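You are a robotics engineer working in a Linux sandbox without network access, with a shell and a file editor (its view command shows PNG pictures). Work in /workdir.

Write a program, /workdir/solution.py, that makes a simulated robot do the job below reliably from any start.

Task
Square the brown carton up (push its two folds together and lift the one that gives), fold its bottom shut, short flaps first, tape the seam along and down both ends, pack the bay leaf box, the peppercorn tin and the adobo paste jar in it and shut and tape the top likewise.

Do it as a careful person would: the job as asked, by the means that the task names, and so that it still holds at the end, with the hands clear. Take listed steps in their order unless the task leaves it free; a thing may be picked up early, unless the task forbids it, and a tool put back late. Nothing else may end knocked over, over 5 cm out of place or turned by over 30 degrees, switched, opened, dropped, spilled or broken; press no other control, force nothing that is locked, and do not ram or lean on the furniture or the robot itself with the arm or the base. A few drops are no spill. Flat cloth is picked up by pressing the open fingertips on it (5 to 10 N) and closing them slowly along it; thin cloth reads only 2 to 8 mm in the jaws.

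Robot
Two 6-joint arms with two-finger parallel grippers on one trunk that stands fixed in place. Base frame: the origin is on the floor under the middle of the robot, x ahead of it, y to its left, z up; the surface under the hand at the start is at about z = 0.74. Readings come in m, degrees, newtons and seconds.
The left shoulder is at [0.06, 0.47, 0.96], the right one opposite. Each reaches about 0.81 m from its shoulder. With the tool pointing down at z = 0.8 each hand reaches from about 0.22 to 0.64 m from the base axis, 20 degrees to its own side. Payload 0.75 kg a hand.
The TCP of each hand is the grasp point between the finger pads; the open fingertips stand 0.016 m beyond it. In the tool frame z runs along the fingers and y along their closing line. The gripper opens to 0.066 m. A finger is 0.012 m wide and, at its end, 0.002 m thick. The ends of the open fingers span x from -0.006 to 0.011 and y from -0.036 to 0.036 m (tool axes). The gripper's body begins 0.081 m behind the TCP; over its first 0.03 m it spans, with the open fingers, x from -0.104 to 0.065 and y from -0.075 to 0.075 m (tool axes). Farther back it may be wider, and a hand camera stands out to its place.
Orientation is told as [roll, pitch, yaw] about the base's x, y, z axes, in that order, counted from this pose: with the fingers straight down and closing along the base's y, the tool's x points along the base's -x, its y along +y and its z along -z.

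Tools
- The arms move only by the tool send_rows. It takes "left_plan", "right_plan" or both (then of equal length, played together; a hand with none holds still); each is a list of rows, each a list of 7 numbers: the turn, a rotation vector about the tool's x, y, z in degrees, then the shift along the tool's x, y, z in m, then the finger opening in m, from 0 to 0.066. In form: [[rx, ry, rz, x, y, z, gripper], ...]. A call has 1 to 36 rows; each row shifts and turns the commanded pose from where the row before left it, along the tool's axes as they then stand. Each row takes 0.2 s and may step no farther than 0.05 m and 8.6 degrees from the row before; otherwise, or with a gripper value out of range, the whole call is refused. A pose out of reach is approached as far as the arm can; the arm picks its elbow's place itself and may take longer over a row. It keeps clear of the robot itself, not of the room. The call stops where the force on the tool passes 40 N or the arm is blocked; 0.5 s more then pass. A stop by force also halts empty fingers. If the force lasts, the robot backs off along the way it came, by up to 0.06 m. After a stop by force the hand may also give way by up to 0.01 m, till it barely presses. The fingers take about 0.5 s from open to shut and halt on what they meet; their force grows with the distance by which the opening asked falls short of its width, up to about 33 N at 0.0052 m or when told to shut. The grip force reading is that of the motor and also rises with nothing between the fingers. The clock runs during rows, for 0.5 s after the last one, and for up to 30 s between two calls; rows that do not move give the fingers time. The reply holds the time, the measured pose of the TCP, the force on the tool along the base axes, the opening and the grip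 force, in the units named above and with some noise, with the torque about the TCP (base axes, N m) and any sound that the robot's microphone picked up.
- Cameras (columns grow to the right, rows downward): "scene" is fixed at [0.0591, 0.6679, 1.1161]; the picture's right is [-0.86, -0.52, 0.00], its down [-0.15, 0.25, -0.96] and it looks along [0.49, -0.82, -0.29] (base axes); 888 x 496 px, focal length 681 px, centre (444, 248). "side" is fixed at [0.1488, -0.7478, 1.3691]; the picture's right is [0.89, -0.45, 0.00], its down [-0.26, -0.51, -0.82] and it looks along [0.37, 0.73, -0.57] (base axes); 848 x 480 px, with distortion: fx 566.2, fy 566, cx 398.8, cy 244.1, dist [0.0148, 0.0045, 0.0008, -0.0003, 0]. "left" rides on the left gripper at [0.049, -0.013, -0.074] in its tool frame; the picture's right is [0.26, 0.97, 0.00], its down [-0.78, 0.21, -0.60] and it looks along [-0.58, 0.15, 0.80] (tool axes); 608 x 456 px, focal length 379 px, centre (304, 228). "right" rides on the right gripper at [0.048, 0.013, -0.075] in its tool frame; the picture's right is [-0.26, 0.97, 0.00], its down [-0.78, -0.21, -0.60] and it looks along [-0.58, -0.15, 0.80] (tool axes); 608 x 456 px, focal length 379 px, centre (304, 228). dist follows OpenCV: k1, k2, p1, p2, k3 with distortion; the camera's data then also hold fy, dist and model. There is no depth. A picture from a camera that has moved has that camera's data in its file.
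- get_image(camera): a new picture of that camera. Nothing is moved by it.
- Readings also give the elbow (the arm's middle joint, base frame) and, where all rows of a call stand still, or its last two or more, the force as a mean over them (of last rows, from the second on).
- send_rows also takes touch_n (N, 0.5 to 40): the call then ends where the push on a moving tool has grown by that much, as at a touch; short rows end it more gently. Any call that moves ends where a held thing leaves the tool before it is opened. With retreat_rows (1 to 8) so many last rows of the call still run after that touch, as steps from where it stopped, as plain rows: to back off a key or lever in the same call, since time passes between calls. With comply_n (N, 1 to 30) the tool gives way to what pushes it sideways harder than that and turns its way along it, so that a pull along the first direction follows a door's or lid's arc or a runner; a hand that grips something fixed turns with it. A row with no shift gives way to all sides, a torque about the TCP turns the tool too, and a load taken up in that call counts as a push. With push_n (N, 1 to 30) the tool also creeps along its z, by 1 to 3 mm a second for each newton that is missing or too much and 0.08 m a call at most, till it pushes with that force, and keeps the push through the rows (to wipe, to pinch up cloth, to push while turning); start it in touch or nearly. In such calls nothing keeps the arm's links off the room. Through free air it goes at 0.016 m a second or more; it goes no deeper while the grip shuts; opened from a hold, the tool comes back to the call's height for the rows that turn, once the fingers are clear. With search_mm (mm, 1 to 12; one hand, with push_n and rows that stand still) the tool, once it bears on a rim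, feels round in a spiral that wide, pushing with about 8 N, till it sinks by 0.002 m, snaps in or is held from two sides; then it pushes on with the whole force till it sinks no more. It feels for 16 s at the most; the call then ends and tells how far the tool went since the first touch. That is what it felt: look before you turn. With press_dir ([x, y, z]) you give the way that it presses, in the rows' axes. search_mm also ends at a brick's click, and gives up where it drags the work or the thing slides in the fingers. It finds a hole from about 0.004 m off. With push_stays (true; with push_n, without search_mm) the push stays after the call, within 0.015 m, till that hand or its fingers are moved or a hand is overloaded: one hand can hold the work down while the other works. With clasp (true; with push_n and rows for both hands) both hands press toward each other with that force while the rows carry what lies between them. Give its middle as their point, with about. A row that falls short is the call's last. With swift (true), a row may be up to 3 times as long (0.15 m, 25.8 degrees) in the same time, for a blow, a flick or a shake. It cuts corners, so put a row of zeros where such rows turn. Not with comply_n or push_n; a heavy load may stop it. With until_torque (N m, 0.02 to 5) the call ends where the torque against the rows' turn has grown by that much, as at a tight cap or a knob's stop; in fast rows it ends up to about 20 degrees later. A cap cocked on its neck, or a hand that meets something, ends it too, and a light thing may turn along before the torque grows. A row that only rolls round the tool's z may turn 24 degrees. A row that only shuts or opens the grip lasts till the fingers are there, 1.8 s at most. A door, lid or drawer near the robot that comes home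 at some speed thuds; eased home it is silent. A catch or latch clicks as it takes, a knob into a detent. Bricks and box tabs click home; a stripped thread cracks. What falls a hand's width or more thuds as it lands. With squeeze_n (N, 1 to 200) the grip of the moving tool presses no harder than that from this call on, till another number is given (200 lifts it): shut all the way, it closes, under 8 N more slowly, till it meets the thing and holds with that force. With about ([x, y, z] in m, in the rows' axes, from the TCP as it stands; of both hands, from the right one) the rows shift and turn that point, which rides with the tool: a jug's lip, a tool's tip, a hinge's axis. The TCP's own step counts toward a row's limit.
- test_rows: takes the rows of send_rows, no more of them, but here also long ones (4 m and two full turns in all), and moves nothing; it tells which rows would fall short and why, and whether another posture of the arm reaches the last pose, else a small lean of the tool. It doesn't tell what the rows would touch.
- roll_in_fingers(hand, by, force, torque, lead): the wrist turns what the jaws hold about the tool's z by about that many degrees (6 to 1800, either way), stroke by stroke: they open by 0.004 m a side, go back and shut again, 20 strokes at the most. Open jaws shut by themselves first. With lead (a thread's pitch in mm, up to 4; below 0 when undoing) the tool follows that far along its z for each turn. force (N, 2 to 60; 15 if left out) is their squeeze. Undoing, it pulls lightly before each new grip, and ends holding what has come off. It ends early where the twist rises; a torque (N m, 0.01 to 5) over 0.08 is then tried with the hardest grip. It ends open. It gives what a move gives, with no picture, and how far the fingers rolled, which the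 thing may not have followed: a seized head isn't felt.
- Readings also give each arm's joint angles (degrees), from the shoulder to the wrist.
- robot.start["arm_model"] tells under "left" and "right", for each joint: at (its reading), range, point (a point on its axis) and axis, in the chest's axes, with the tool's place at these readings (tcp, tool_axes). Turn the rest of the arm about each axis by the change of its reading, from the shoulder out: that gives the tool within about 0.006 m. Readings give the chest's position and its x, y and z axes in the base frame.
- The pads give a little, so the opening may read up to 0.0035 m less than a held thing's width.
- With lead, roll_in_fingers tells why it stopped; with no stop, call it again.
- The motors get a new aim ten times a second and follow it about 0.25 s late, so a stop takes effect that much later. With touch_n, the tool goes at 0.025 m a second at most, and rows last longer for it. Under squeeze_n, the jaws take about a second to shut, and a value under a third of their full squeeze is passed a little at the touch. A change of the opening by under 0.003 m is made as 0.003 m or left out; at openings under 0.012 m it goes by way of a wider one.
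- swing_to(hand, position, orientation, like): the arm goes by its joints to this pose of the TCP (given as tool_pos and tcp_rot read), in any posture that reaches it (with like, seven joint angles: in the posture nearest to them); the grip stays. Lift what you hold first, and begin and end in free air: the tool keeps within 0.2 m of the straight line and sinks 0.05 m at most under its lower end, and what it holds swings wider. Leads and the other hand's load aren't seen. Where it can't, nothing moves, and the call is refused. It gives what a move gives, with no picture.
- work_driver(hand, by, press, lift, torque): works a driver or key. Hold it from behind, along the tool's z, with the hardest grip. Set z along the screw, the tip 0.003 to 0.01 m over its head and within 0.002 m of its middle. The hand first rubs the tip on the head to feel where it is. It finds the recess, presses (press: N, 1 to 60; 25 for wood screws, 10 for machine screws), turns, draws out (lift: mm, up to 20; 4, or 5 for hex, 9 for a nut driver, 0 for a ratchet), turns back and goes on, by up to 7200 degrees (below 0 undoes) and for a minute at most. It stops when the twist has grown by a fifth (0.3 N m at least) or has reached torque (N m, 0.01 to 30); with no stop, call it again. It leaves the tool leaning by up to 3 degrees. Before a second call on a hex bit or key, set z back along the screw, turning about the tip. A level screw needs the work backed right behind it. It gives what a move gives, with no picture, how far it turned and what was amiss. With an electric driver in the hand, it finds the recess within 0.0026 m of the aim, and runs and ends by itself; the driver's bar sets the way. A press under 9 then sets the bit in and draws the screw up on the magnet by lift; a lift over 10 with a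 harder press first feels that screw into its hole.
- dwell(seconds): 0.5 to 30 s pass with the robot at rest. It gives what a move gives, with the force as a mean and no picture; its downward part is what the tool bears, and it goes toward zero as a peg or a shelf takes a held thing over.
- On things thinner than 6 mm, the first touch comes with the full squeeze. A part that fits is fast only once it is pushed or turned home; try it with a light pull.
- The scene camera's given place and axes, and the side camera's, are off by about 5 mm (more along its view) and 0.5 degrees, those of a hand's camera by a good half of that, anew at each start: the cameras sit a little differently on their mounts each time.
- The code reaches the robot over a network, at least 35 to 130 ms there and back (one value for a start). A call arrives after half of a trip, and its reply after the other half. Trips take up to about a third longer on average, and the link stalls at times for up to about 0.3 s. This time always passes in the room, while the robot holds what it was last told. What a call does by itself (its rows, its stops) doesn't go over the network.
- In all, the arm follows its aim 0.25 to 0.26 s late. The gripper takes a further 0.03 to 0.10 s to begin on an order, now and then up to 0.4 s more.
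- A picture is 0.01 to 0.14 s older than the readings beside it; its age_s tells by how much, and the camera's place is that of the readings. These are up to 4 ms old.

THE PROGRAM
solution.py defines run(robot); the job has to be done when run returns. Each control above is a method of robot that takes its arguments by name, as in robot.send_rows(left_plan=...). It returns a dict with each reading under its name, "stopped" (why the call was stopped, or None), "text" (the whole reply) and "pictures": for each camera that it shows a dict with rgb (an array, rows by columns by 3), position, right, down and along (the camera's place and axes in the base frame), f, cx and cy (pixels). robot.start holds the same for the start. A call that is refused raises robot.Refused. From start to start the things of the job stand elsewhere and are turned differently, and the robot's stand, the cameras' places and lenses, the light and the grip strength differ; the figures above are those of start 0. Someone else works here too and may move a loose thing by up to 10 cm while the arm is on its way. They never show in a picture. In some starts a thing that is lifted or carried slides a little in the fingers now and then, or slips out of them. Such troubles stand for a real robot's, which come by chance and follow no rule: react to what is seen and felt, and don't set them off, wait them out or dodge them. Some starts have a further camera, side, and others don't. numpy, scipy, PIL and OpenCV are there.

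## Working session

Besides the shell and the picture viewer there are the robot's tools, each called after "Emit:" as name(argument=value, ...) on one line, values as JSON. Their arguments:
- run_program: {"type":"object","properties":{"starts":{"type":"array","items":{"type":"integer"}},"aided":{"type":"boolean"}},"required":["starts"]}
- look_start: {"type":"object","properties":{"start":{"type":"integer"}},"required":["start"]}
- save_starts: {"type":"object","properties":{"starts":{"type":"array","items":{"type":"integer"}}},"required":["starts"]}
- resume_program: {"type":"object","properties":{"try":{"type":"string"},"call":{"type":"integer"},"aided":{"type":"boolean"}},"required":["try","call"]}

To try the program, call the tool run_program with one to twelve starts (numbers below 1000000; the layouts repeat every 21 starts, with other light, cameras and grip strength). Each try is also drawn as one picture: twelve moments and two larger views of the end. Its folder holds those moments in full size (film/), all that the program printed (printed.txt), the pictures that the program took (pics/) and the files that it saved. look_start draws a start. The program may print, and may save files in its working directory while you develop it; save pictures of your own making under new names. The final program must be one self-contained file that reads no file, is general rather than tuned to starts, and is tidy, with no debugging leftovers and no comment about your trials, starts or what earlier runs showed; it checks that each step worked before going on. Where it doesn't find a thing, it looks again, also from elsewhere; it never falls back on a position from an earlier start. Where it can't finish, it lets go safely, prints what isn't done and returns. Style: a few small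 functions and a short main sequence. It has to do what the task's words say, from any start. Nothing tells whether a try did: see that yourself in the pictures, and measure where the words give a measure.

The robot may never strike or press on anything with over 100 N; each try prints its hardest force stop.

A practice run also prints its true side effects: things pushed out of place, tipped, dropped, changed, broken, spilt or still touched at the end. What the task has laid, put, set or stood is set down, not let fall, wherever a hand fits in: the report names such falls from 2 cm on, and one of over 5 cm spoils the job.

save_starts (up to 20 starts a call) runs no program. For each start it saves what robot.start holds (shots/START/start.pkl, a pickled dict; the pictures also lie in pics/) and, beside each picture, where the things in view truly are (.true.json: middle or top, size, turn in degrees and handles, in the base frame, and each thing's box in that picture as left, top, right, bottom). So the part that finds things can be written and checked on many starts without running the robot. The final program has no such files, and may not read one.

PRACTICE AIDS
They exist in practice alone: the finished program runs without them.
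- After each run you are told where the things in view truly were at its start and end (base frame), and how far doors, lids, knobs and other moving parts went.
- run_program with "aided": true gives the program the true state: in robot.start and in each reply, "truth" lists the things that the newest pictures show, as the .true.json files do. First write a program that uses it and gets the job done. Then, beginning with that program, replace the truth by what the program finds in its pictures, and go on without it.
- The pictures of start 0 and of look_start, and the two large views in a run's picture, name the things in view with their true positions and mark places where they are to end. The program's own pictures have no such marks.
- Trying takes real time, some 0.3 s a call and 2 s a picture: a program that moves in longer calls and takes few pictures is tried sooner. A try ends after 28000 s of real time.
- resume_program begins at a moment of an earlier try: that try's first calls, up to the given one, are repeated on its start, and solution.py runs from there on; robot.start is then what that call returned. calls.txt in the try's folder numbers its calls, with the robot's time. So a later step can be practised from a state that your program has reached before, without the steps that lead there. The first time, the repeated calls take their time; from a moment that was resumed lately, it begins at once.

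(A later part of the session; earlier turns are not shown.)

```bash
cd /workdir; ls; wc -l src/*.py dev/*.py; cat mk.sh; cat lq
```

```text
calib1.pkl
dev
dry
last
lg
lq
mk.sh
old
pics
runs
shots
solution.py
src
start0
tm
tools
view
   196 src/a_geo.py
   224 src/b_arm.py
   279 src/c_see.py
    42 src/d_survey.py
   133 src/d_things.py
   144 src/e_carton.py
   139 src/f_flaps.py
    98 src/g_tape.py
   138 src/h_plan.py
   125 src/i_pack.py
   218 src/k_job.py
    28 dev/e20.py
    14 dev/e21.py
    14 dev/e22.py
    17 dev/e23.py
    33 dev/f0.py
    90 dev/h2.py
    66 dev/harness.py
   121 dev/x1.py
  2119 total
#!/bin/sh
# mk.sh [RESUME_RUN RESUME_NAME] with STOP from the environment
cd /workdir; { cat src/[a-x]_*.py dev/h2.py; if [ -n "$1" ]; then echo "RESUME = ('$1', '$2')"; else echo "RESUME = None"; fi; echo "STOP = '$STOP'"; } > solution.py; python3 -c "import ast;ast.parse(open('solution.py').read())"
#!/bin/sh
# lq RUN pattern width maxlines : key lines of each start's log
cd /workdir; for d in runs/$1_start*; do echo "== ${d##*start}"; grep -E "$2" $d/log.txt | sed -e 's/ o0//g; s/ b [-0-9/]* t [-0-9/]* \([0-9]\)/ \1/' | cut -c1-${3:-130} | head -${4:-12}; done
```

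```bash
cd /workdir; cat src/a_geo.py src/b_arm.py
```

```text
import itertools
import math
from collections import namedtuple

import cv2
import numpy as np
from scipy.ndimage import map_coordinates
from scipy.optimize import least_squares
from scipy.spatial.transform import Rotation

X, Y, Z = np.eye(3)
NONE = np.zeros(3)
TABLE = 0.74
OPEN = 0.066


class Trouble(Exception):
    """A step cannot be finished."""


# ---------------------------------------------------------------- geometry

def V(*values):
    return np.array(values, float)


def unit(v):
    return np.asarray(v, float) / np.linalg.norm(v)


def spin(vector):
    """Rotation matrix of a rotation vector in radians."""
    return Rotation.from_rotvec(vector).as_matrix()


def turn(axis, degrees):
    return spin(unit(axis) * math.radians(degrees))


def rotvec(R):
    return Rotation.from_matrix(R).as_rotvec()


def angle_between(A, B):
    return math.degrees(math.acos(min(1, max(-1, (np.sum(A * B) - 1) / 2))))


def frame(z, x):
    """Axes whose z is given and whose x is as near to the given one as can be."""
    z = unit(z)
    x = unit(x - z * (x @ z))
    return np.column_stack([x, np.cross(z, x), z])


def rx(a):
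    c, s = math.cos(a), math.sin(a)
    return np.array([[1, 0, 0], [0, c, -s], [0, s, c]])


def ry(a):
    c, s = math.cos(a), math.sin(a)
    return np.array([[c, 0, s], [0, 1, 0], [-s, 0, c]])


def rz(a):
    c, s = math.cos(a), math.sin(a)
    return np.array([[c, -s, 0], [s, c, 0], [0, 0, 1]])


def sind(degrees):
    return math.sin(math.radians(degrees))


def cosd(degrees):
    return math.cos(math.radians(degrees))


def heading(azimuth):
    return V(cosd(azimuth), sind(azimuth), 0)


def bearing(vector):
    return math.degrees(math.atan2(vector[1], vector[0]))


def block(x, y, z):
    return np.array(list(itertools.product(x, y, z)))


def drum(x, y, radius, z):
    return np.array([V(x, y, height) + radius * heading(azimuth) for azimuth in range(0, 360, 15) for height in z])


class Site:
    """A level frame. On the carton, u runs along its length to the right and v away from the robot."""

    def __init__(self, place, yaw):
        self.place, self.yaw, self.axes = np.array(place, float), float(yaw), rz(math.radians(yaw))
        self.u, self.v = self.axes.T[:2]

    def at(self, u, v, z=0):
        return self.place + self.axes @ V(u, v, z)

    def moved(self, u=0, v=0, z=0, yaw=0):
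        return Site(self.at(u, v, z), self.yaw + yaw)

    def points(self, local):
        return self.place + local @ self.axes.T

    def near(self, other, distance, degrees):
        return np.linalg.norm(self.place - other.place) < distance and abs(self.yaw - other.yaw) < degrees

    def toward(self, other, share):
        return Site(self.place + (other.place - self.place) * share, self.yaw + (other.yaw - self.yaw) * share)


# ---------------------------------------------------------------- kinematics

DOWN = np.diag([-1.0, 1.0, -1.0])
SHOULDER = {'left': V(0.06, 0.47, 0.96), 'right': V(0.06, -0.47, 0.96)}
JOINT_SIGNS = {'left': V(-1, 1, 1, -1, 1, -1), 'right': V(1, 1, 1, 1, 1, 1)}
JOINT_MIN = np.radians([-172, -102, 4, -170, -102, -170])
JOINT_MAX = np.radians([172, 68, 175, 170, 123, 170])
STIFFNESS = V(80, 160, 280, 85, 250, 13)
UPPER_ARM, FOREARM, HAND = V(0.06, 0, 0.3), 0.3, 0.1997
FLANGE = np.array([[0, 0, 1.0], [0, 1, 0], [-1, 0, 0]])


def chain(side, q):
    """The tool's place and axes, and a point on each joint's axis with its direction."""
    R1 = rz(q[0])
    R3 = R1 @ ry(q[1] + q[2] - math.pi / 2)
    R4 = R3 @ rx(q[3])
    R6 = R4 @ ry(q[4]) @ rx(q[5])
    shoulder = SHOULDER[side]
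    elbow = shoulder + R1 @ ry(q[1]) @ UPPER_ARM
    wrist = elbow + R3[:, 0] * FOREARM
    points = np.array([shoulder, shoulder, elbow, wrist, wrist, wrist])
    axes = np.array([Z, R1[:, 1], R1[:, 1], R3[:, 0], R4[:, 1], R6[:, 0]])
    return wrist + R6[:, 0] * HAND, R6 @ FLANGE, points, axes


def pointing(azimuth, tilt):
    """Tool axes: tilted from straight down toward an azimuth."""
    return rz(math.radians(azimuth)) @ ry(math.radians(-tilt)) @ DOWN


def forward(side, q):
    return chain(side, q)[:2]


def jacobian(side, q):
    p, _, points, axes = chain(side, q)
    return np.vstack([np.cross(axes, p - points).T, axes.T])


def posture(side, p, R, near=None):
    """Joint angles for a pose, with the wrist bent the way nearest to near; None out of reach."""
    d = p - R[:, 2] * HAND - SHOULDER[side]
    span, upper = np.linalg.norm(d), np.linalg.norm(UPPER_ARM)
    if not 0.1 < span < upper + FOREARM - 0.004:
        return None
    crank = math.atan2(UPPER_ARM[0], UPPER_ARM[2])
    rise = math.acos((upper ** 2 + span ** 2 - FOREARM ** 2) / (2 * upper * span))
    bend = math.acos((span ** 2 - upper ** 2 - FOREARM ** 2) / (2 * upper * FOREARM))
    arm = [math.atan2(d[1], d[0]), math.atan2(math.hypot(d[0], d[1]), d[2]) - rise - crank, bend + crank]
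    M = (rz(arm[0]) @ ry(arm[1] + arm[2] - math.pi / 2)).T @ R @ FLANGE.T
    ways = [V(*arm, math.atan2(s * M[1, 0], -s * M[2, 0]), s * math.acos(min(1, max(-1, M[0, 0]))),
              math.atan2(s * M[0, 1], s * M[0, 2])) for s in (1, -1)]
    return ways[0] if near is None else min(ways, key=lambda way: np.abs(way - near).sum())


def inverse(side, p, R, near=None):
    """Likewise, but None also beyond the joints' limits."""
    q = posture(side, p, R, near)
    return q if q is not None and np.all(q > JOINT_MIN) and np.all(q < JOINT_MAX) else None


def refine(side, q, p, R):
    """Joint angles close to q that agree with a finely measured pose."""
    p0, R0 = forward(side, q)
    J = jacobian(side, q) * V(1, 1, 1, 0.1, 0.1, 0.1)[:, None]
    return q + np.linalg.solve(J.T @ J + 1e-4 * np.eye(6), J.T @ np.r_[p - p0, 0.1 * rotvec(R @ R0.T)])


def lag(side, q, way):
    """How far the soft joints stay behind their aim: sag under the links' weight, and friction."""
    _, R, points, axes = chain(side, q)
    load = np.zeros(6)
    for joint, centre, mass in ((1, points[1:3].mean(0), 0.8), (2, points[2:4].mean(0), 0.75),
                                (5, points[3] + 0.09 * R[:, 2], 0.7)):
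        load[:joint + 1] += (axes * np.cross(centre - points, -9.81 * mass * Z)).sum(1)[:joint + 1]
    friction = V(0.1, 0.25 + 0.085 * abs(load[1]), 0.45, 0.33, 0.3, 0.25)
    return np.radians(V(0, 0.13, 0.1, 0.4, 0.35, 0) * load - way * friction)


# ---------------------------------------------------------------- arms

TIP = V(0.002, 0, 0.016)
EASY_WRIST = V(0, 0, 1.5, 0, 1.5, 0)


def with_tip(point, axes, grip=0, push=NONE, tip=TIP):
    """The pose (place, axes, opening, push) that has a point of the fingers at a point of the room."""
    return point - axes @ tip, axes, grip, push


def raised(pose, height):
    return pose[0] + Z * height, pose[1], pose[2], NONE


def way_out(arm):
    """Poses that take a hand's push off, back it away a little and lift it as far as the arm reaches."""
    p, R = arm.at
    back = p - R[:, 2] * V(0.015, 0.015, 0)
    top = V(*back[:2], max(p[2] + 0.02, min(p[2] + 0.17, 1.05)))
    for _ in range(20):
        if np.linalg.norm(top - R[:, 2] * HAND - SHOULDER[arm.side]) > 0.57:
            top = top + 0.01 * unit((SHOULDER[arm.side] - top) * V(1, 1, 0))
    return [(point, R, arm.grip, NONE) for point in (back, top)]


class Arm:
    """One arm. Poses are true ones: the errors of the readings are allowed for."""

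    def __init__(self, side, reply):
        self.side = side
        self.errors = np.zeros(12)      # joint offsets, then shift and turn of the camera on its mount
        self.grey = np.zeros(2)         # the tint that the table has in its camera
        self.way = np.zeros(6)          # the direction in which each joint last moved
        self.trim = np.zeros(6)         # how much each joint was measured to lag beyond the model
        self.grip, self.push = OPEN, np.zeros(3)
        self.load = (0.0, np.zeros(3))  # mass in the hand, and its centre in the tool's frame
        self.lever = np.zeros(3)        # where the push acts, in the tool's frame
        self.read(reply)
        self.aim = (forward(side, self.reading)[0] + V(0.001, 0, 0.0055), DOWN)
        self.target = self.reading.copy()

    def read(self, reply):
        get = lambda name: np.array(reply[f'{self.side}_{name}'], float)
        q = np.radians(np.delete(get('joint angles'), 2)) * JOINT_SIGNS[self.side]
        R = Rotation.from_euler('xyz', get('tcp_rot'), degrees=True).as_matrix() @ DOWN
        self.reading = refine(self.side, q, get('tool_pos'), R)
        self.force, self.opening = get('wrist_force'), float(get('opening'))

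    @property
    def at(self):
        return forward(self.side, self.reading + self.errors[:6])

    @property
    def goal(self):
        return forward(self.side, self.target + self.errors[:6])

    @property
    def pose(self):
        return (*self.goal, self.grip, self.push)

    def solve(self, p, R, near=None):
        q = inverse(self.side, p, R, self.target + self.errors[:6] if near is None else near)
        if q is None:
            raise Trouble(f'the {self.side} hand cannot reach {np.round(p, 3)}')
        return q

    def strain(self):
        """How far the soft joints give under the hand's push and load."""
        weight, R = 9.81 * self.load[0] * Z, self.goal[1]
        wrench = np.r_[self.push + weight, np.cross(R @ self.load[1], weight) + np.cross(R @ self.lever, self.push)]
        return jacobian(self.side, self.target).T @ wrench / STIFFNESS

    def command(self):
        return forward(self.side, self.target - lag(self.side, self.target, self.way) - self.trim + self.strain())

    def row(self, p, R, grip, push):
        """The row that takes the commanded pose to where it must be for the hand to push so at p, R."""
        q = self.solve(p, R) - self.errors[:6]
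        self.way = np.clip(self.way + (q - self.target) / math.radians(0.4), -1, 1)
        self.target, self.grip, self.push = q, grip, push
        (p, R), (p0, R0) = self.command(), self.aim
        twist, shift = np.degrees(rotvec(R0.T @ R)), R0.T @ (p - p0)
        twist *= min(1, 8.5 / (np.linalg.norm(twist) + 1e-9))
        shift *= min(1, 0.049 / (np.linalg.norm(shift) + 1e-9))
        self.aim = (p0 + R0 @ shift, R0 @ spin(np.radians(twist)))
        return [float(value) for value in (*twist, *shift, grip)]

    def compliance(self):
        """How far the hand gives to a force, as a matrix."""
        J = jacobian(self.side, self.target)[:3]
        return J / STIFFNESS @ J.T

    def miss(self):
        return self.goal[0] - self.at[0]

    def halted(self):
        """After a stop the commanded pose is the measured one."""
        self.target, self.push = self.reading.copy(), np.zeros(3)
        self.trim[:] = 0
        self.aim = self.command()

    def line(self, *keys, step=0.03, after=None):
        """Poses along straight lines through keys (place, axes, opening, push); None keeps a value."""
        poses = list(after or [])
        for key in keys:
            p0, R0, _, f0 = last = poses[-1] if poses else self.pose
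            p1, R1, grip, f1 = (old if new is None else new for new, old in zip((*key, None, None, None), last))
            twist = rotvec(R0.T @ R1)
            n = math.ceil(max(np.linalg.norm(p1 - p0) / step, angle_between(R0, R1) / 6.5,
                              np.linalg.norm(f1 - f0) / 4, 1) - 1e-6)
            poses += [(p0 + (p1 - p0) * t, R0 @ spin(twist * t), grip, f0 + (f1 - f0) * t)
                      for t in np.arange(1, n + 1) / n]
        return poses

    def swing(self, p, R, grip, near):
        """Poses along an even move of the joints; where the wrist passes through straight, it moves alone."""
        first, last = self.target + self.errors[:6], self.solve(p, R, near)
        keys = [first, last]
        if first[4] * last[4] < 0:
            straight = first + (last - first) * first[4] / (first[4] - last[4])
            keys[1:1] = [straight + np.eye(6)[4] * np.clip(q[4], -0.23, 0.15) for q in (first, last)]
        poses = []
        for q0, q1 in zip(keys, keys[1:]):
            fine = [forward(self.side, q0 + (q1 - q0) * t) for t in np.linspace(0, 1, 21)]
            pace = max(max(np.linalg.norm(a[0] - b[0]) / 0.035, angle_between(a[1], b[1]) / 7)
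                       for a, b in zip(fine, fine[1:]))
            n = max(1, math.ceil(pace * 20), math.ceil(np.abs(q1 - q0).max() / 0.2))
            poses += [(*forward(self.side, q0 + (q1 - q0) * i / n), grip, NONE) for i in range(1, n + 1)]
        return poses


class Rig:
    """Both arms and their cameras."""

    def __init__(self, robot):
        self.robot = robot
        self.arms = self.left, self.right = Arm('left', robot.start), Arm('right', robot.start)
        self.heard = ''

    def move(self, left=None, right=None, **options):
        """Plays lists of poses."""
        paths = {arm: path for arm, path in ((self.left, left), (self.right, right)) if path}
        count = max(map(len, paths.values()))
        for first in range(0, count, 36):
            rows = range(first, min(count, first + 36))
            plans = {arm.side + '_plan': [arm.row(*path[min(i, len(path) - 1)]) for i in rows]
                     for arm, path in paths.items()}
            reply = self.robot.send_rows(**plans, **options)
            self.left.read(reply)
            self.right.read(reply)
            self.heard = reply.get('heard', '')
            if reply['stopped']:
                for arm in paths:
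                    arm.halted()
                raise Trouble(reply['stopped'])

    def go(self, left, right, step=0.03):
        """Moves each hand that is given a pose there along a straight line."""
        self.move(*[pose and arm.line(pose, step=step) for arm, pose in zip(self.arms, (left, right))])

    def travel(self, left, right, near=(EASY_WRIST, EASY_WRIST)):
        """Swings each hand that is given a pose there through free air, and sees that it arrives."""
        paths = [pose and arm.swing(*pose[:3], like) for arm, pose, like in zip(self.arms, (left, right), near)]
        self.move(*paths)
        for arm, path in zip(self.arms, paths):
            if path and (np.abs(arm.reading - arm.target).max() > 0.2 or np.linalg.norm(arm.miss()) > 0.02):
                say('    REPOSTURE', arm.side, np.degrees(arm.reading - arm.target).round())
                self.anchor(arm)

    def anchor(self, arm):
        """Gives an arm its commanded pose and posture outright, where rows only add to the last."""
        p, R = arm.command()
        try:
            reply = self.robot.swing_to(
                hand=arm.side, position=p.tolist(),
                orientation=Rotation.from_matrix(R @ DOWN).as_euler('xyz', degrees=True).tolist(),
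                like=np.insert(np.degrees(arm.target * JOINT_SIGNS[arm.side]), 2, 0).tolist())
        except self.robot.Refused as refusal:
            raise Trouble(f'the {arm.side} arm cannot swing: {refusal}') from None
        arm.aim = p, R
        arm.read(reply)

    def follow(self, hands, angles, strength=1.15):
        """Bends a flap by the poses hands(angle, strength), and adapts the strength to how the flap keeps up."""
        for angle in angles:
            pushes = [strong[3] - weak[3] for weak, strong in zip(hands(angle, 0), hands(angle, 1))]
            for _ in range(3):
                self.go(*hands(angle, strength), 0.007)
                behind = sum(push @ arm.miss() for arm, push in zip(self.arms, pushes))
                give = sum(push @ arm.compliance() @ push for arm, push in zip(self.arms, pushes))
                show(f'follow {angle} k{strength:.2f} lag{1000 * behind / np.linalg.norm(pushes, axis=1).max():.0f}')
                strength = np.clip(strength + np.clip(0.6 * behind / give, -0.25, 0.2), 0.5, 1.9)
                if behind < 0.007 * np.linalg.norm(pushes, axis=1).max():
                    break
        return strength

    def one(self, arm, path, **options):
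        self.move(**{arm.side: path}, **options)

    def wait(self, seconds):
        reply = self.robot.dwell(seconds=seconds)
        for arm in self.arms:
            arm.read(reply)

    def settle(self, *arms, within=0.0015):
        """Corrects hands in free air till they are where they were sent."""
        for _ in range(3):
            again = {}
            for arm in arms:
                if np.linalg.norm(arm.miss()) > within:
                    miss = arm.reading - arm.target
                    wrong = np.abs(miss) > np.radians([0.08, 0.08, 0.08, 0.3, 0.15, 0.6])
                    arm.trim += miss * wrong
                    arm.way[wrong] = -np.sign(miss[wrong])
                    again[arm.side] = [arm.pose]
            if not again:
                break
            self.move(**again)

    def look(self, arm):
        return View(arm, self.robot.get_image(camera=arm.side)['pictures'][arm.side])
```

```bash
cd /workdir; cat src/e_carton.py src/f_flaps.py src/g_tape.py
```

```text
# ---------------------------------------------------------------- moving and squaring the carton

def slide(rig, start, end, u, height, force):
    """Presses both fingertips on the carton and slides it over the table from one site to another."""
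    arm = rig.right
    way = np.linalg.norm(end.place - start.place) + 0.1 * math.radians(abs(end.yaw - start.yaw))
    sites = [start.toward(end, t) for t in np.linspace(0, 1, 4 + int(way / 0.008))]
    points = np.array([site.at(u, 0, height) for site in sites])
    drags = np.gradient(points, axis=0)
    drags *= 0.22 * force / (np.linalg.norm(drags, axis=1, keepdims=True) + 1e-4)
    path = [with_tip(point, pointing(site.yaw + 180, 0), OPEN, drag - Z * force)
            for point, site, drag in zip(points, sites, drags)]
    rig.travel(None, raised(path[0], 0.07))
    rig.move(right=arm.line(raised(path[0], 0.015)))
    rig.settle(arm)
    rig.move(right=arm.line(raised(path[0], 0), (*path[0][:3], -Z * force), step=0.005))
    show('pressed')
    rig.move(right=path)
    p, R, grip, push = path[-1]
    if np.linalg.norm(arm.miss()[:2]) > 0.004:
        rig.go(None, (p + arm.miss() * V(1, 1, 0), R, grip, push))
    show('slid')
    rig.move(right=arm.line((None, None, None, -Z * force), raised(path[-1], 0), raised(path[-1], 0.06), step=0.015))


def at_left_fold(flat, gap=0, height=-0.001, tilt=32, push=NONE):
    axes = frame(flat.u * sind(tilt) - Z * cosd(tilt), -flat.u)
    return with_tip(flat.at(-0.12 - gap, 0, height), axes, 0, push, V(0.007, 0, 0.016))


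def at_right_fold(flat, angle, push=NONE, gap=0, lift=0):
    """The outer finger on the right fold, when the walls have risen by an angle."""
    tilt, depth = np.interp(angle, (30, 75), (25, 16)), np.interp(angle, (12, 45), (-0.0035, 0.004))
    fold = flat.at(0.112 + WIDE * cosd(angle) + gap, 0, 0.005 + WIDE * sind(angle) + lift)
    axes = frame(-flat.u * sind(tilt) - Z * cosd(tilt), -flat.v)
    return with_tip(fold, axes, OPEN, push, V(0.0025, -OPEN / 2, 0.016 - depth))


def squeezing(flat, angle):
    """Both hands pushing the two folds together along the line between them."""
    force = np.interp(angle, (10, 20, 45, 90), (18, 12, 6, 4))
    push = force * unit(flat.axes @ V(LONG + WIDE * cosd(angle), 0, WIDE * sind(angle)))
    return (at_left_fold(flat, tilt=np.interp(angle, (30, 75), (32, 38)), push=flat.u * (push @ flat.u) - Z),
            at_right_fold(flat, angle, -push, lift=np.interp(angle, (15, 60), (0, -0.003))))


def square(rig, flat, first, last):
    """Raises the walls of the lying carton from one angle to another, past square, from which it springs back."""
    left, right = rig.left, rig.right
    rig.travel(at_left_fold(flat, 0.01, 0.09), at_right_fold(flat, first, gap=0.012, lift=0.09))
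    rig.go(at_left_fold(flat, 0.008, 0.012), at_right_fold(flat, first, gap=0.012, lift=0.02), 0.02)
    rig.settle(left, right)
    rig.go(at_left_fold(flat, 0.008, push=-Z), at_right_fold(flat, first, gap=0.012), 0.005)
    flat = flat.moved(u=-0.008)
    rig.go(None, at_right_fold(flat, first), 0.005)
    rig.go(*squeezing(flat, first))
    show('in')
    for angles in (range(2, 31, 2), range(33, 85, 3)):
        if angles[-1] > first:
            rig.move(*zip(*[squeezing(flat, angle) for angle in angles if angle > first]))
            show('arc')
            if max(np.linalg.norm(arm.miss()) for arm in rig.arms) > 0.022:
                raise Trouble('the walls did not rise with the fingers')
    pressing = lambda angle: at_right_fold(flat, angle, lift=-0.004, push=(
        -Z * np.interp(angle, (85, 95, 105, 120), (10, 7, 4, 2.5)) - flat.u * np.interp(angle, (85, 105), (2, 0))))
    rig.go(None, pressing(84))
    show('press')
    rig.move(left=left.line(at_left_fold(flat, 0.02, 0.008, 38), at_left_fold(flat, 0.07, 0.07, 38),
                            at_left_fold(flat, 0.15, 0.16, 38)))
    rig.move(right=[pressing(angle) for angle in np.linspace(87, last, 18)])
    rig.wait(6)
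    show('over')
    rig.move(right=[at_right_fold(flat, angle, lift=0.002) for angle in np.linspace(last - 3, 90, 16)])
    rig.move(right=right.line(at_right_fold(flat, 90, gap=0.004, lift=0.01),
                              at_right_fold(flat, 90, gap=0.02, lift=0.07), step=0.012))
    show('free')


def clasping(site, height, angle, offset, roll, gap=0, force=0):
    """Both hands on the end walls of a carton that is turned by an angle about its length."""
    axes = site.axes @ turn(X, angle)
    middle = site.at(0, 0, height) + axes @ offset
    left = frame(site.u * cosd(21) - Z * sind(21), -site.v)
    right = axes @ turn(X, roll) @ frame(-X * cosd(10) - Z * sind(10), -Z)
    return (with_tip(middle - site.u * (END + gap), left, 0, site.u * force, V(0.002, 0, 0.0165)),
            with_tip(middle + site.u * (END + gap), right, 0.054, -site.u * force, V(0.004, 0, 0.0165)))


# How the carton lies before and after, its turn about its length, where it is clasped, the right hand's roll.
Tumble = namedtuple('Tumble', 'before after angle offset roll')
UPEND = Tumble('lying', 'inverted', -90, V(0, -0.02, 0.03), -24)
LAY_BACK = Tumble('inverted', 'lying', 90, V(0, 0.03, 0.018), -114)
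STAND_UP = Tumble('lying', 'upright', 90, V(0, 0.03, 0.03), -114)


def tumbling(site, how, done, gap=0, force=0):
    """The clasp before or after a tumble."""
    return clasping(site, MIDDLE[how.after if done else how.before], how.angle * done, how.offset, how.roll, gap, force)


def tumble(rig, start, end, how):
    """Clasps the carton by its end walls, lifts it, gives it a quarter turn and sets it down."""
    rig.travel(*[raised(pose, 0.1) for pose in tumbling(start, how, False, 0.06)], (EASY_WRIST, V(0, 0, 1.5, 1.5, 1.5, 0)))
    rig.go(*tumbling(start, how, False, 0.02))
    rig.settle(*rig.arms)
    show('beside')
    rig.go(*tumbling(start, how, False), 0.007)
    rig.go(*tumbling(start, how, False, 0, 10))
    show('clasp')
    path = [(start, height, 0) for height in np.linspace(MIDDLE[how.before], 0.17, 10)[1:]]
    path += [(start.toward(end, t), 0.17, how.angle * t) for t in np.linspace(0, 1, 19)[1:]]
    rig.move(*zip(*[clasping(*stage, how.offset, how.roll, 0, 10) for stage in path]))
    show('turned')
    rig.go(*tumbling(end, how, True, 0, 10), 0.007)
    show('down')
    rig.go(*tumbling(end, how, True))
    rig.go(*tumbling(end, how, True, 0.02), 0.007)
    rig.go(*[raised(pose, 0.1) for pose in tumbling(end, how, True, 0.06)])
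    show('free')


def steering(site, wall, gap=0, force=0):
    """Two fingertips on opposite walls, the left one on the wall that faces so many degrees from the carton's yaw."""
    line, veer = heading(site.yaw + wall), 0.3 * (site.yaw + wall - 95)
    reach = gap + (SIDE_WALL if wall % 180 else END)
    return [with_tip(site.place + line * side * reach, axes, 0, -line * side * force)
            for side, axes in ((1, pointing(veer - 72, 72)), (-1, pointing(veer + 100, 62)))]


def steer(rig, start, end):
    """Holds the carton between two fingertips and moves it over the table, by a quarter turn at most."""
    wall = 90 * round((95 - (start.yaw + end.yaw) / 2) / 90)
    rig.travel(*[raised(pose, 0.13) for pose in steering(start, wall, 0.03)])
    rig.go(*steering(start, wall, 0.015), 0.02)
    rig.settle(*rig.arms)
    rig.go(*steering(start, wall), 0.006)
    rig.go(*steering(start, wall, 0, 8))
    show('clasp')
    count = 2 + int(max(abs(end.yaw - start.yaw) / 3.5, np.linalg.norm(end.place - start.place) / 0.007))
    rig.move(*zip(*[steering(start.toward(end, t), wall, 0, 8) for t in np.linspace(0, 1, count)]))
    show('turned')
    rig.go(*steering(end, wall))
    rig.go(*steering(end, wall, 0.02), 0.007)
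    rig.go(*[raised(pose, 0.14) for pose in steering(end, wall, 0.035)])
# ---------------------------------------------------------------- folding the flaps

def on_flap(rim, inward, angle, radius, along=0):
    """A point on the outer face of the flap that folds toward inward, and the way a push folds it."""
    is_short = abs(inward @ rim.u) > 0.5
    hinge = rim.at(0, along, -0.0037) - inward * 0.111 if is_short else rim.at(along, 0) - inward * 0.076
    normal = inward * cosd(angle) - Z * sind(angle)
    return hinge + (inward * sind(angle) + Z * cosd(angle)) * radius - normal * 0.002, normal


def crease_force(angle):
    """The push near its edge that a new long flap takes; a short one takes two thirds of it."""
    return np.interp(angle, (0, 15, 25, 36, 52), (0, 8, 8, 6.5, 5))


def pad_on(point, inward, across, push=NONE, lean=0, gap=0.03):
    """Fingers down, with the end of the outer pad on a flap."""
    axes = frame(-inward * sind(lean) - Z * cosd(lean), across)
    return with_tip(point + (inward * cosd(lean) - Z * sind(lean)) * gap / 2, axes, gap, push)


def left_on_short(rim, angle, share=1):
    point, normal = on_flap(rim, rim.u, angle, np.interp(angle, (20, 80), (0.058, 0.05)))
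    return with_tip(point, pointing(rim.yaw, 66), 0, normal * 0.62 * crease_force(angle) * share)


def right_on_short(rim, inward, angle, share=1):
    point, normal = on_flap(rim, inward, angle, np.interp(angle, (30, 90), (0.062, 0.05)), 0.01)
    return pad_on(point, inward, -rim.v, normal * 0.62 * crease_force(angle) * share)


def fold_short_flaps(rig, rim):
    """Folds both at once, so that the light carton stays put, then bends each past level."""
    left, right = rig.left, rig.right
    both = lambda angle: (left_on_short(rim, angle), right_on_short(rim, -rim.u, angle))
    rig.travel(*[raised(pose, 0.06) for pose in both(-18)])
    rig.go(*both(-18))
    rig.settle(left, right)
    show('ready')
    for angles in (np.arange(-12, 31, 3), np.arange(33, 81, 3)):
        rig.move(*zip(*[both(angle) for angle in angles]))
        show('short')
    rig.move(left=left.line(raised(left_on_short(rim.moved(u=-0.1), 0), 0.05),
                            after=[left_on_short(rim, angle, 0) for angle in range(72, 0, -8)]))
    show('left off')
    for inward, first in ((-rim.u, 81), (rim.u, 24)):
        if first < 80:
            start = right_on_short(rim, inward, first, 0)
            rig.move(right=right.line(raised(start, 0.04), start, step=0.02))
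        rig.move(right=[right_on_short(rim, inward, angle, np.interp(angle, (40, 80), (0, 1.2)))
                        for angle in range(first, 116, 4)])
        rig.wait(6)
        show('deep')
        back = [right_on_short(rim, inward, angle, 0) for angle in range(105, 40, -8)]
        rig.move(right=right.line(raised(back[-1], 0.06), after=back))
        show('back')


def wedging(rim, depth, grip, down=0, back=0):
    axes = frame(-Z * cosd(7) - rim.v * sind(7), -rim.v)
    return with_tip(rim.at(0, 0.028, -depth), axes, grip, -Z * down - rim.v * back)


def left_on_near(rim, angle, strength=0):
    point, normal = on_flap(rim, rim.v, angle, np.interp(angle, (20, 65), (0.061, 0.052)), -0.008)
    axes = pointing(rim.yaw + 56, np.interp(angle, (0, 40, 70), (68, 62, 58)))
    return with_tip(point, axes, 0, normal * crease_force(angle) * strength)


def fold_near_flap(rig, rim):
    """The right hand's fingers, wedged between the short flaps, hold them down till the near flap traps them."""
    left, right = rig.left, rig.right
    rig.travel(raised(left_on_near(rim, -30), 0.1), wedging(rim, -0.12, 0.048))
    rig.move(left=left.line(left_on_near(rim, -20)),
             right=right.line(wedging(rim, -0.035, 0.048), wedging(rim, -0.012, 0.048)))
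    rig.settle(left, right)
    grip = OPEN
    rig.go(None, wedging(rim, -0.012, grip))
    show('open')
    for depth in np.arange(-0.008, 0.029, 0.004):
        if right.opening < grip - 0.007:
            grip = right.opening + 0.004
        rig.go(None, wedging(rim, depth, grip, np.interp(depth, (-0.008, -0.004, 0.004, 0.012, 0.028), (4, 8, 11, 10, 5))))
        show('wedge')
    rig.go(left_on_near(rim, 0), None, 0.007)
    rig.follow(lambda angle, strength: (left_on_near(rim, angle, strength),
                                        wedging(rim, depth, grip, 5, 0.9 * strength * crease_force(angle) * cosd(angle))),
               (7, 14, 21, 28, 36, 45, 54, 63, 72), 1.25)
    rig.wait(2)
    rig.move([left_on_near(rim, angle) for angle in range(65, -11, -6)], [wedging(rim, depth, grip, 5)])
    rig.move(left.line(raised(left_on_near(rim, -30), 0.08), step=0.012),
             right.line(wedging(rim, 0.022, 0.03), wedging(rim, -0.11, 0.03), step=0.012))
    show('out')


def bracing(rim, gap=0, force=0):
    return with_tip(rim.at(-0.012, -0.0775 - gap, -0.012), pointing(rim.yaw + 56, 68), 0, rim.v * force)


def right_on_far(rim, angle, strength=0, gap=0.03):
    point, normal = on_flap(rim, -rim.v, angle, np.interp(angle, (50, 90), (0.064, 0.052)), -0.005)
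    push = normal * strength * crease_force(angle) - Z * np.interp(angle, (0, 15, 45, 80, 90), (0, 4, 1, 1, 3.5))
    return pad_on(point, -rim.v, -rim.u, push, np.interp(angle, (50, 80), (0, -12)), gap)


def holding(rim, angle=90, down=8):
    """The left hand's near finger on the near flap; when that is level, its far finger is on the far flap."""
    point, normal = on_flap(rim, rim.v, angle, np.interp(angle, (40, 90), (0.062, 0.047)), -0.085)
    axes = pointing(rim.yaw + 20, 48)
    push = normal * np.interp(angle, (30, 90), (0, 6)) - Z * down
    return with_tip(point, axes, OPEN, push, V(0.007, -OPEN / 2, 0.016))


def fold_long_flaps(rig, rim, first):
    """Folds the far flap on from an angle against the bracing left hand, which then shuts the near one and holds both."""
    left, right = rig.left, rig.right
    before = right_on_far(rim, first - 10)[:3]
    rig.travel(raised(bracing(rim, 0.04), 0.13), raised(right_on_far(rim, 10), 0.06))
    rig.move(left=left.line(bracing(rim, 0.03), bracing(rim, 0.02)), right=right.line(raised(before, 0.04), before))
    rig.settle(left, right)
    rig.go(bracing(rim), right_on_far(rim, first), 0.007)
    rig.follow(lambda angle, strength: (bracing(rim, 0, strength * crease_force(angle) * cosd(angle)),
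                                        right_on_far(rim, angle, strength)),
               [angle for angle in (7, 14, 22, 30, 40, 50, 60, 70, 80) if angle > first], 1)
    rig.move(left.line(bracing(rim), step=0.007), right.line(right_on_far(rim, 90, 0.9), right_on_far(rim, 90, 0.9, 0), step=0.005))
    away = bracing(rim, 0.03)
    rig.move(left=left.line(away, (away[0] + V(0, 0.12, 0.12),)))
    ready = holding(rim, 25, 0)
    rig.travel((ready[0] + V(0, 0.06, 0.08), ready[1], OPEN), None)
    rig.move(left=left.line(raised(ready, 0.03), ready))
    rig.settle(left)
    show('left ready')
    rig.move(left=[holding(rim, angle, 0) for angle in range(27, 91, 3)])
    rig.go(holding(rim), None)
    show('held')
    rig.move(right=right.line(raised(right.pose, 0), raised(right.pose, 0.1), step=0.012))
    show('out')


# ---------------------------------------------------------------- taping

HANDLE = V(-0.048, -0.017, 0.029)                # where the gun is gripped, in its frame
HELD = frame(X * sind(41) - Z * cosd(41), -X).T  # its axes in the tool's frame once it bears on the hand
ROLLER = HELD @ V(0.189, -0.0335, 0)             # its roller's middle then
GUN_LOAD = (0.48, V(-0.055, 0.015, 0.04))


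def pivoting(gun, angle, grip=0):
    """The hand on the handle when the gun is raised by an angle about its nose, which rests on the table."""
    return gun.points(HANDLE + V(1 - cosd(angle), 0, sind(angle)) * 0.19), gun.axes @ DOWN, grip, NONE


def take_gun(rig, gun):
    """Grips the handle from above and lets the gun swing in the fingers till it bears on the hand."""
    arm = rig.right
    send(rig, arm, raised(pivoting(gun, 0, OPEN), 0.15))
    gun = hover_over(rig, arm, GUN, gun, raised(pivoting(gun, 0, OPEN), 0.11))
    grasp = pivoting(gun, 0, 0.05)
    rig.go(None, raised(grasp, 0.04))
    rig.settle(arm)
    rig.go(None, grasp, 0.012)
    rig.settle(arm)
    rig.move(right=[pivoting(gun, 0)] * 3, squeeze_n=200)
    show('shut', 1)
    if not 0.017 < arm.opening < 0.028:
        raise Trouble('the tape gun is not in the fingers')
    arm.load = (0.25, NONE)
    rig.move(right=[pivoting(gun, angle) for angle in range(4, 41, 4)])
    arm.load = GUN_LOAD
    rig.go(None, raised(arm.pose, 0.07), 0.015)
    show('lifted', 1)
    rig.look(arm)


def lay_gun_down(rig, gun):
    arm = rig.right
    arm.lever = NONE
    rig.travel(None, raised(pivoting(gun, 44), 0.07))
    rig.go(None, raised(pivoting(gun, 44), 0.02), 0.02)
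    rig.settle(arm)
    rig.go(None, pivoting(gun, 44), 0.007)
    arm.load = (0.25, NONE)
    rig.move(right=[pivoting(gun, angle) for angle in range(41, -1, -3)])
    arm.load = (0, NONE)
    rig.go(None, pivoting(gun, 0))
    show('laid', 1)
    rig.move(right=[pivoting(gun, 0, 0.05)] * 3)
    rig.go(None, raised(arm.pose, 0.14), 0.02)


def rolling(rim, u, z, push=NONE):
    """The hand's pose for the gun, nose down, with its roller over the seam's line."""
    return with_tip(rim.at(u, 0, z), frame(-rim.v, -Z * cosd(2) + rim.u * sind(2)) @ HELD.T, 0, push, ROLLER)


def tape_half(rig, rim):
    """Rolls tape up the right end wall and along the seam to past its middle."""
    arm = rig.right
    arm.lever = ROLLER
    at = lambda *where: rolling(rim, *where)
    roller = lambda: (arm.at[0] + arm.at[1] @ arm.lever - rim.place) @ rim.axes
    rig.travel(None, at(0.2, 0.04))
    show('nose down', 1)
    rig.look(arm)
    rig.go(None, at(0.145, -0.034), 0.02)
    rig.settle(arm)
    rig.go(None, at(0.131, -0.034), 0.005)
    for u in (0.122, 0.117, 0.112):
        rig.go(None, at(u, -0.034, -9 * rim.u), 0.005)
        if 'rip' in rig.heard:
            break
    show(f'wall {u:.3f} {roller()}', 1)
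    rig.go(None, at(u, -0.008, Z - 9 * rim.u), 0.004)
    show('up', 1)
    rig.go(None, at(0.138, -0.008), 0.006)
    rig.move(right=arm.line(at(0.136, 0.033), at(0.093, 0.033), step=0.02))
    rig.settle(arm)
    rig.move(right=arm.line(at(0.093, 0.021), at(0.093, 0.02, -6 * Z), step=0.005))
    show(f'top {roller()}', 1)
    rig.go(None, at(-0.02, 0.02, -rim.u - 6 * Z), 0.006)
    show('rolled', 1)
    rig.move(right=arm.line(at(-0.02, 0.036), at(0.02, 0.07), at(0.2, 0.07), step=0.015))
    show('off', 1)


def take_hold(rig, rim):
    arm = rig.left
    rig.travel(raised(holding(rim), 0.08), None)
    rig.go(raised(holding(rim), 0.015), None)
    rig.settle(arm)
    rig.go(holding(rim), None, 0.005)


def let_go(rig, rim):
    rig.move(left=rig.left.line(raised(holding(rim), 0), raised(holding(rim.moved(u=-0.06)), 0.08), step=0.015))
```

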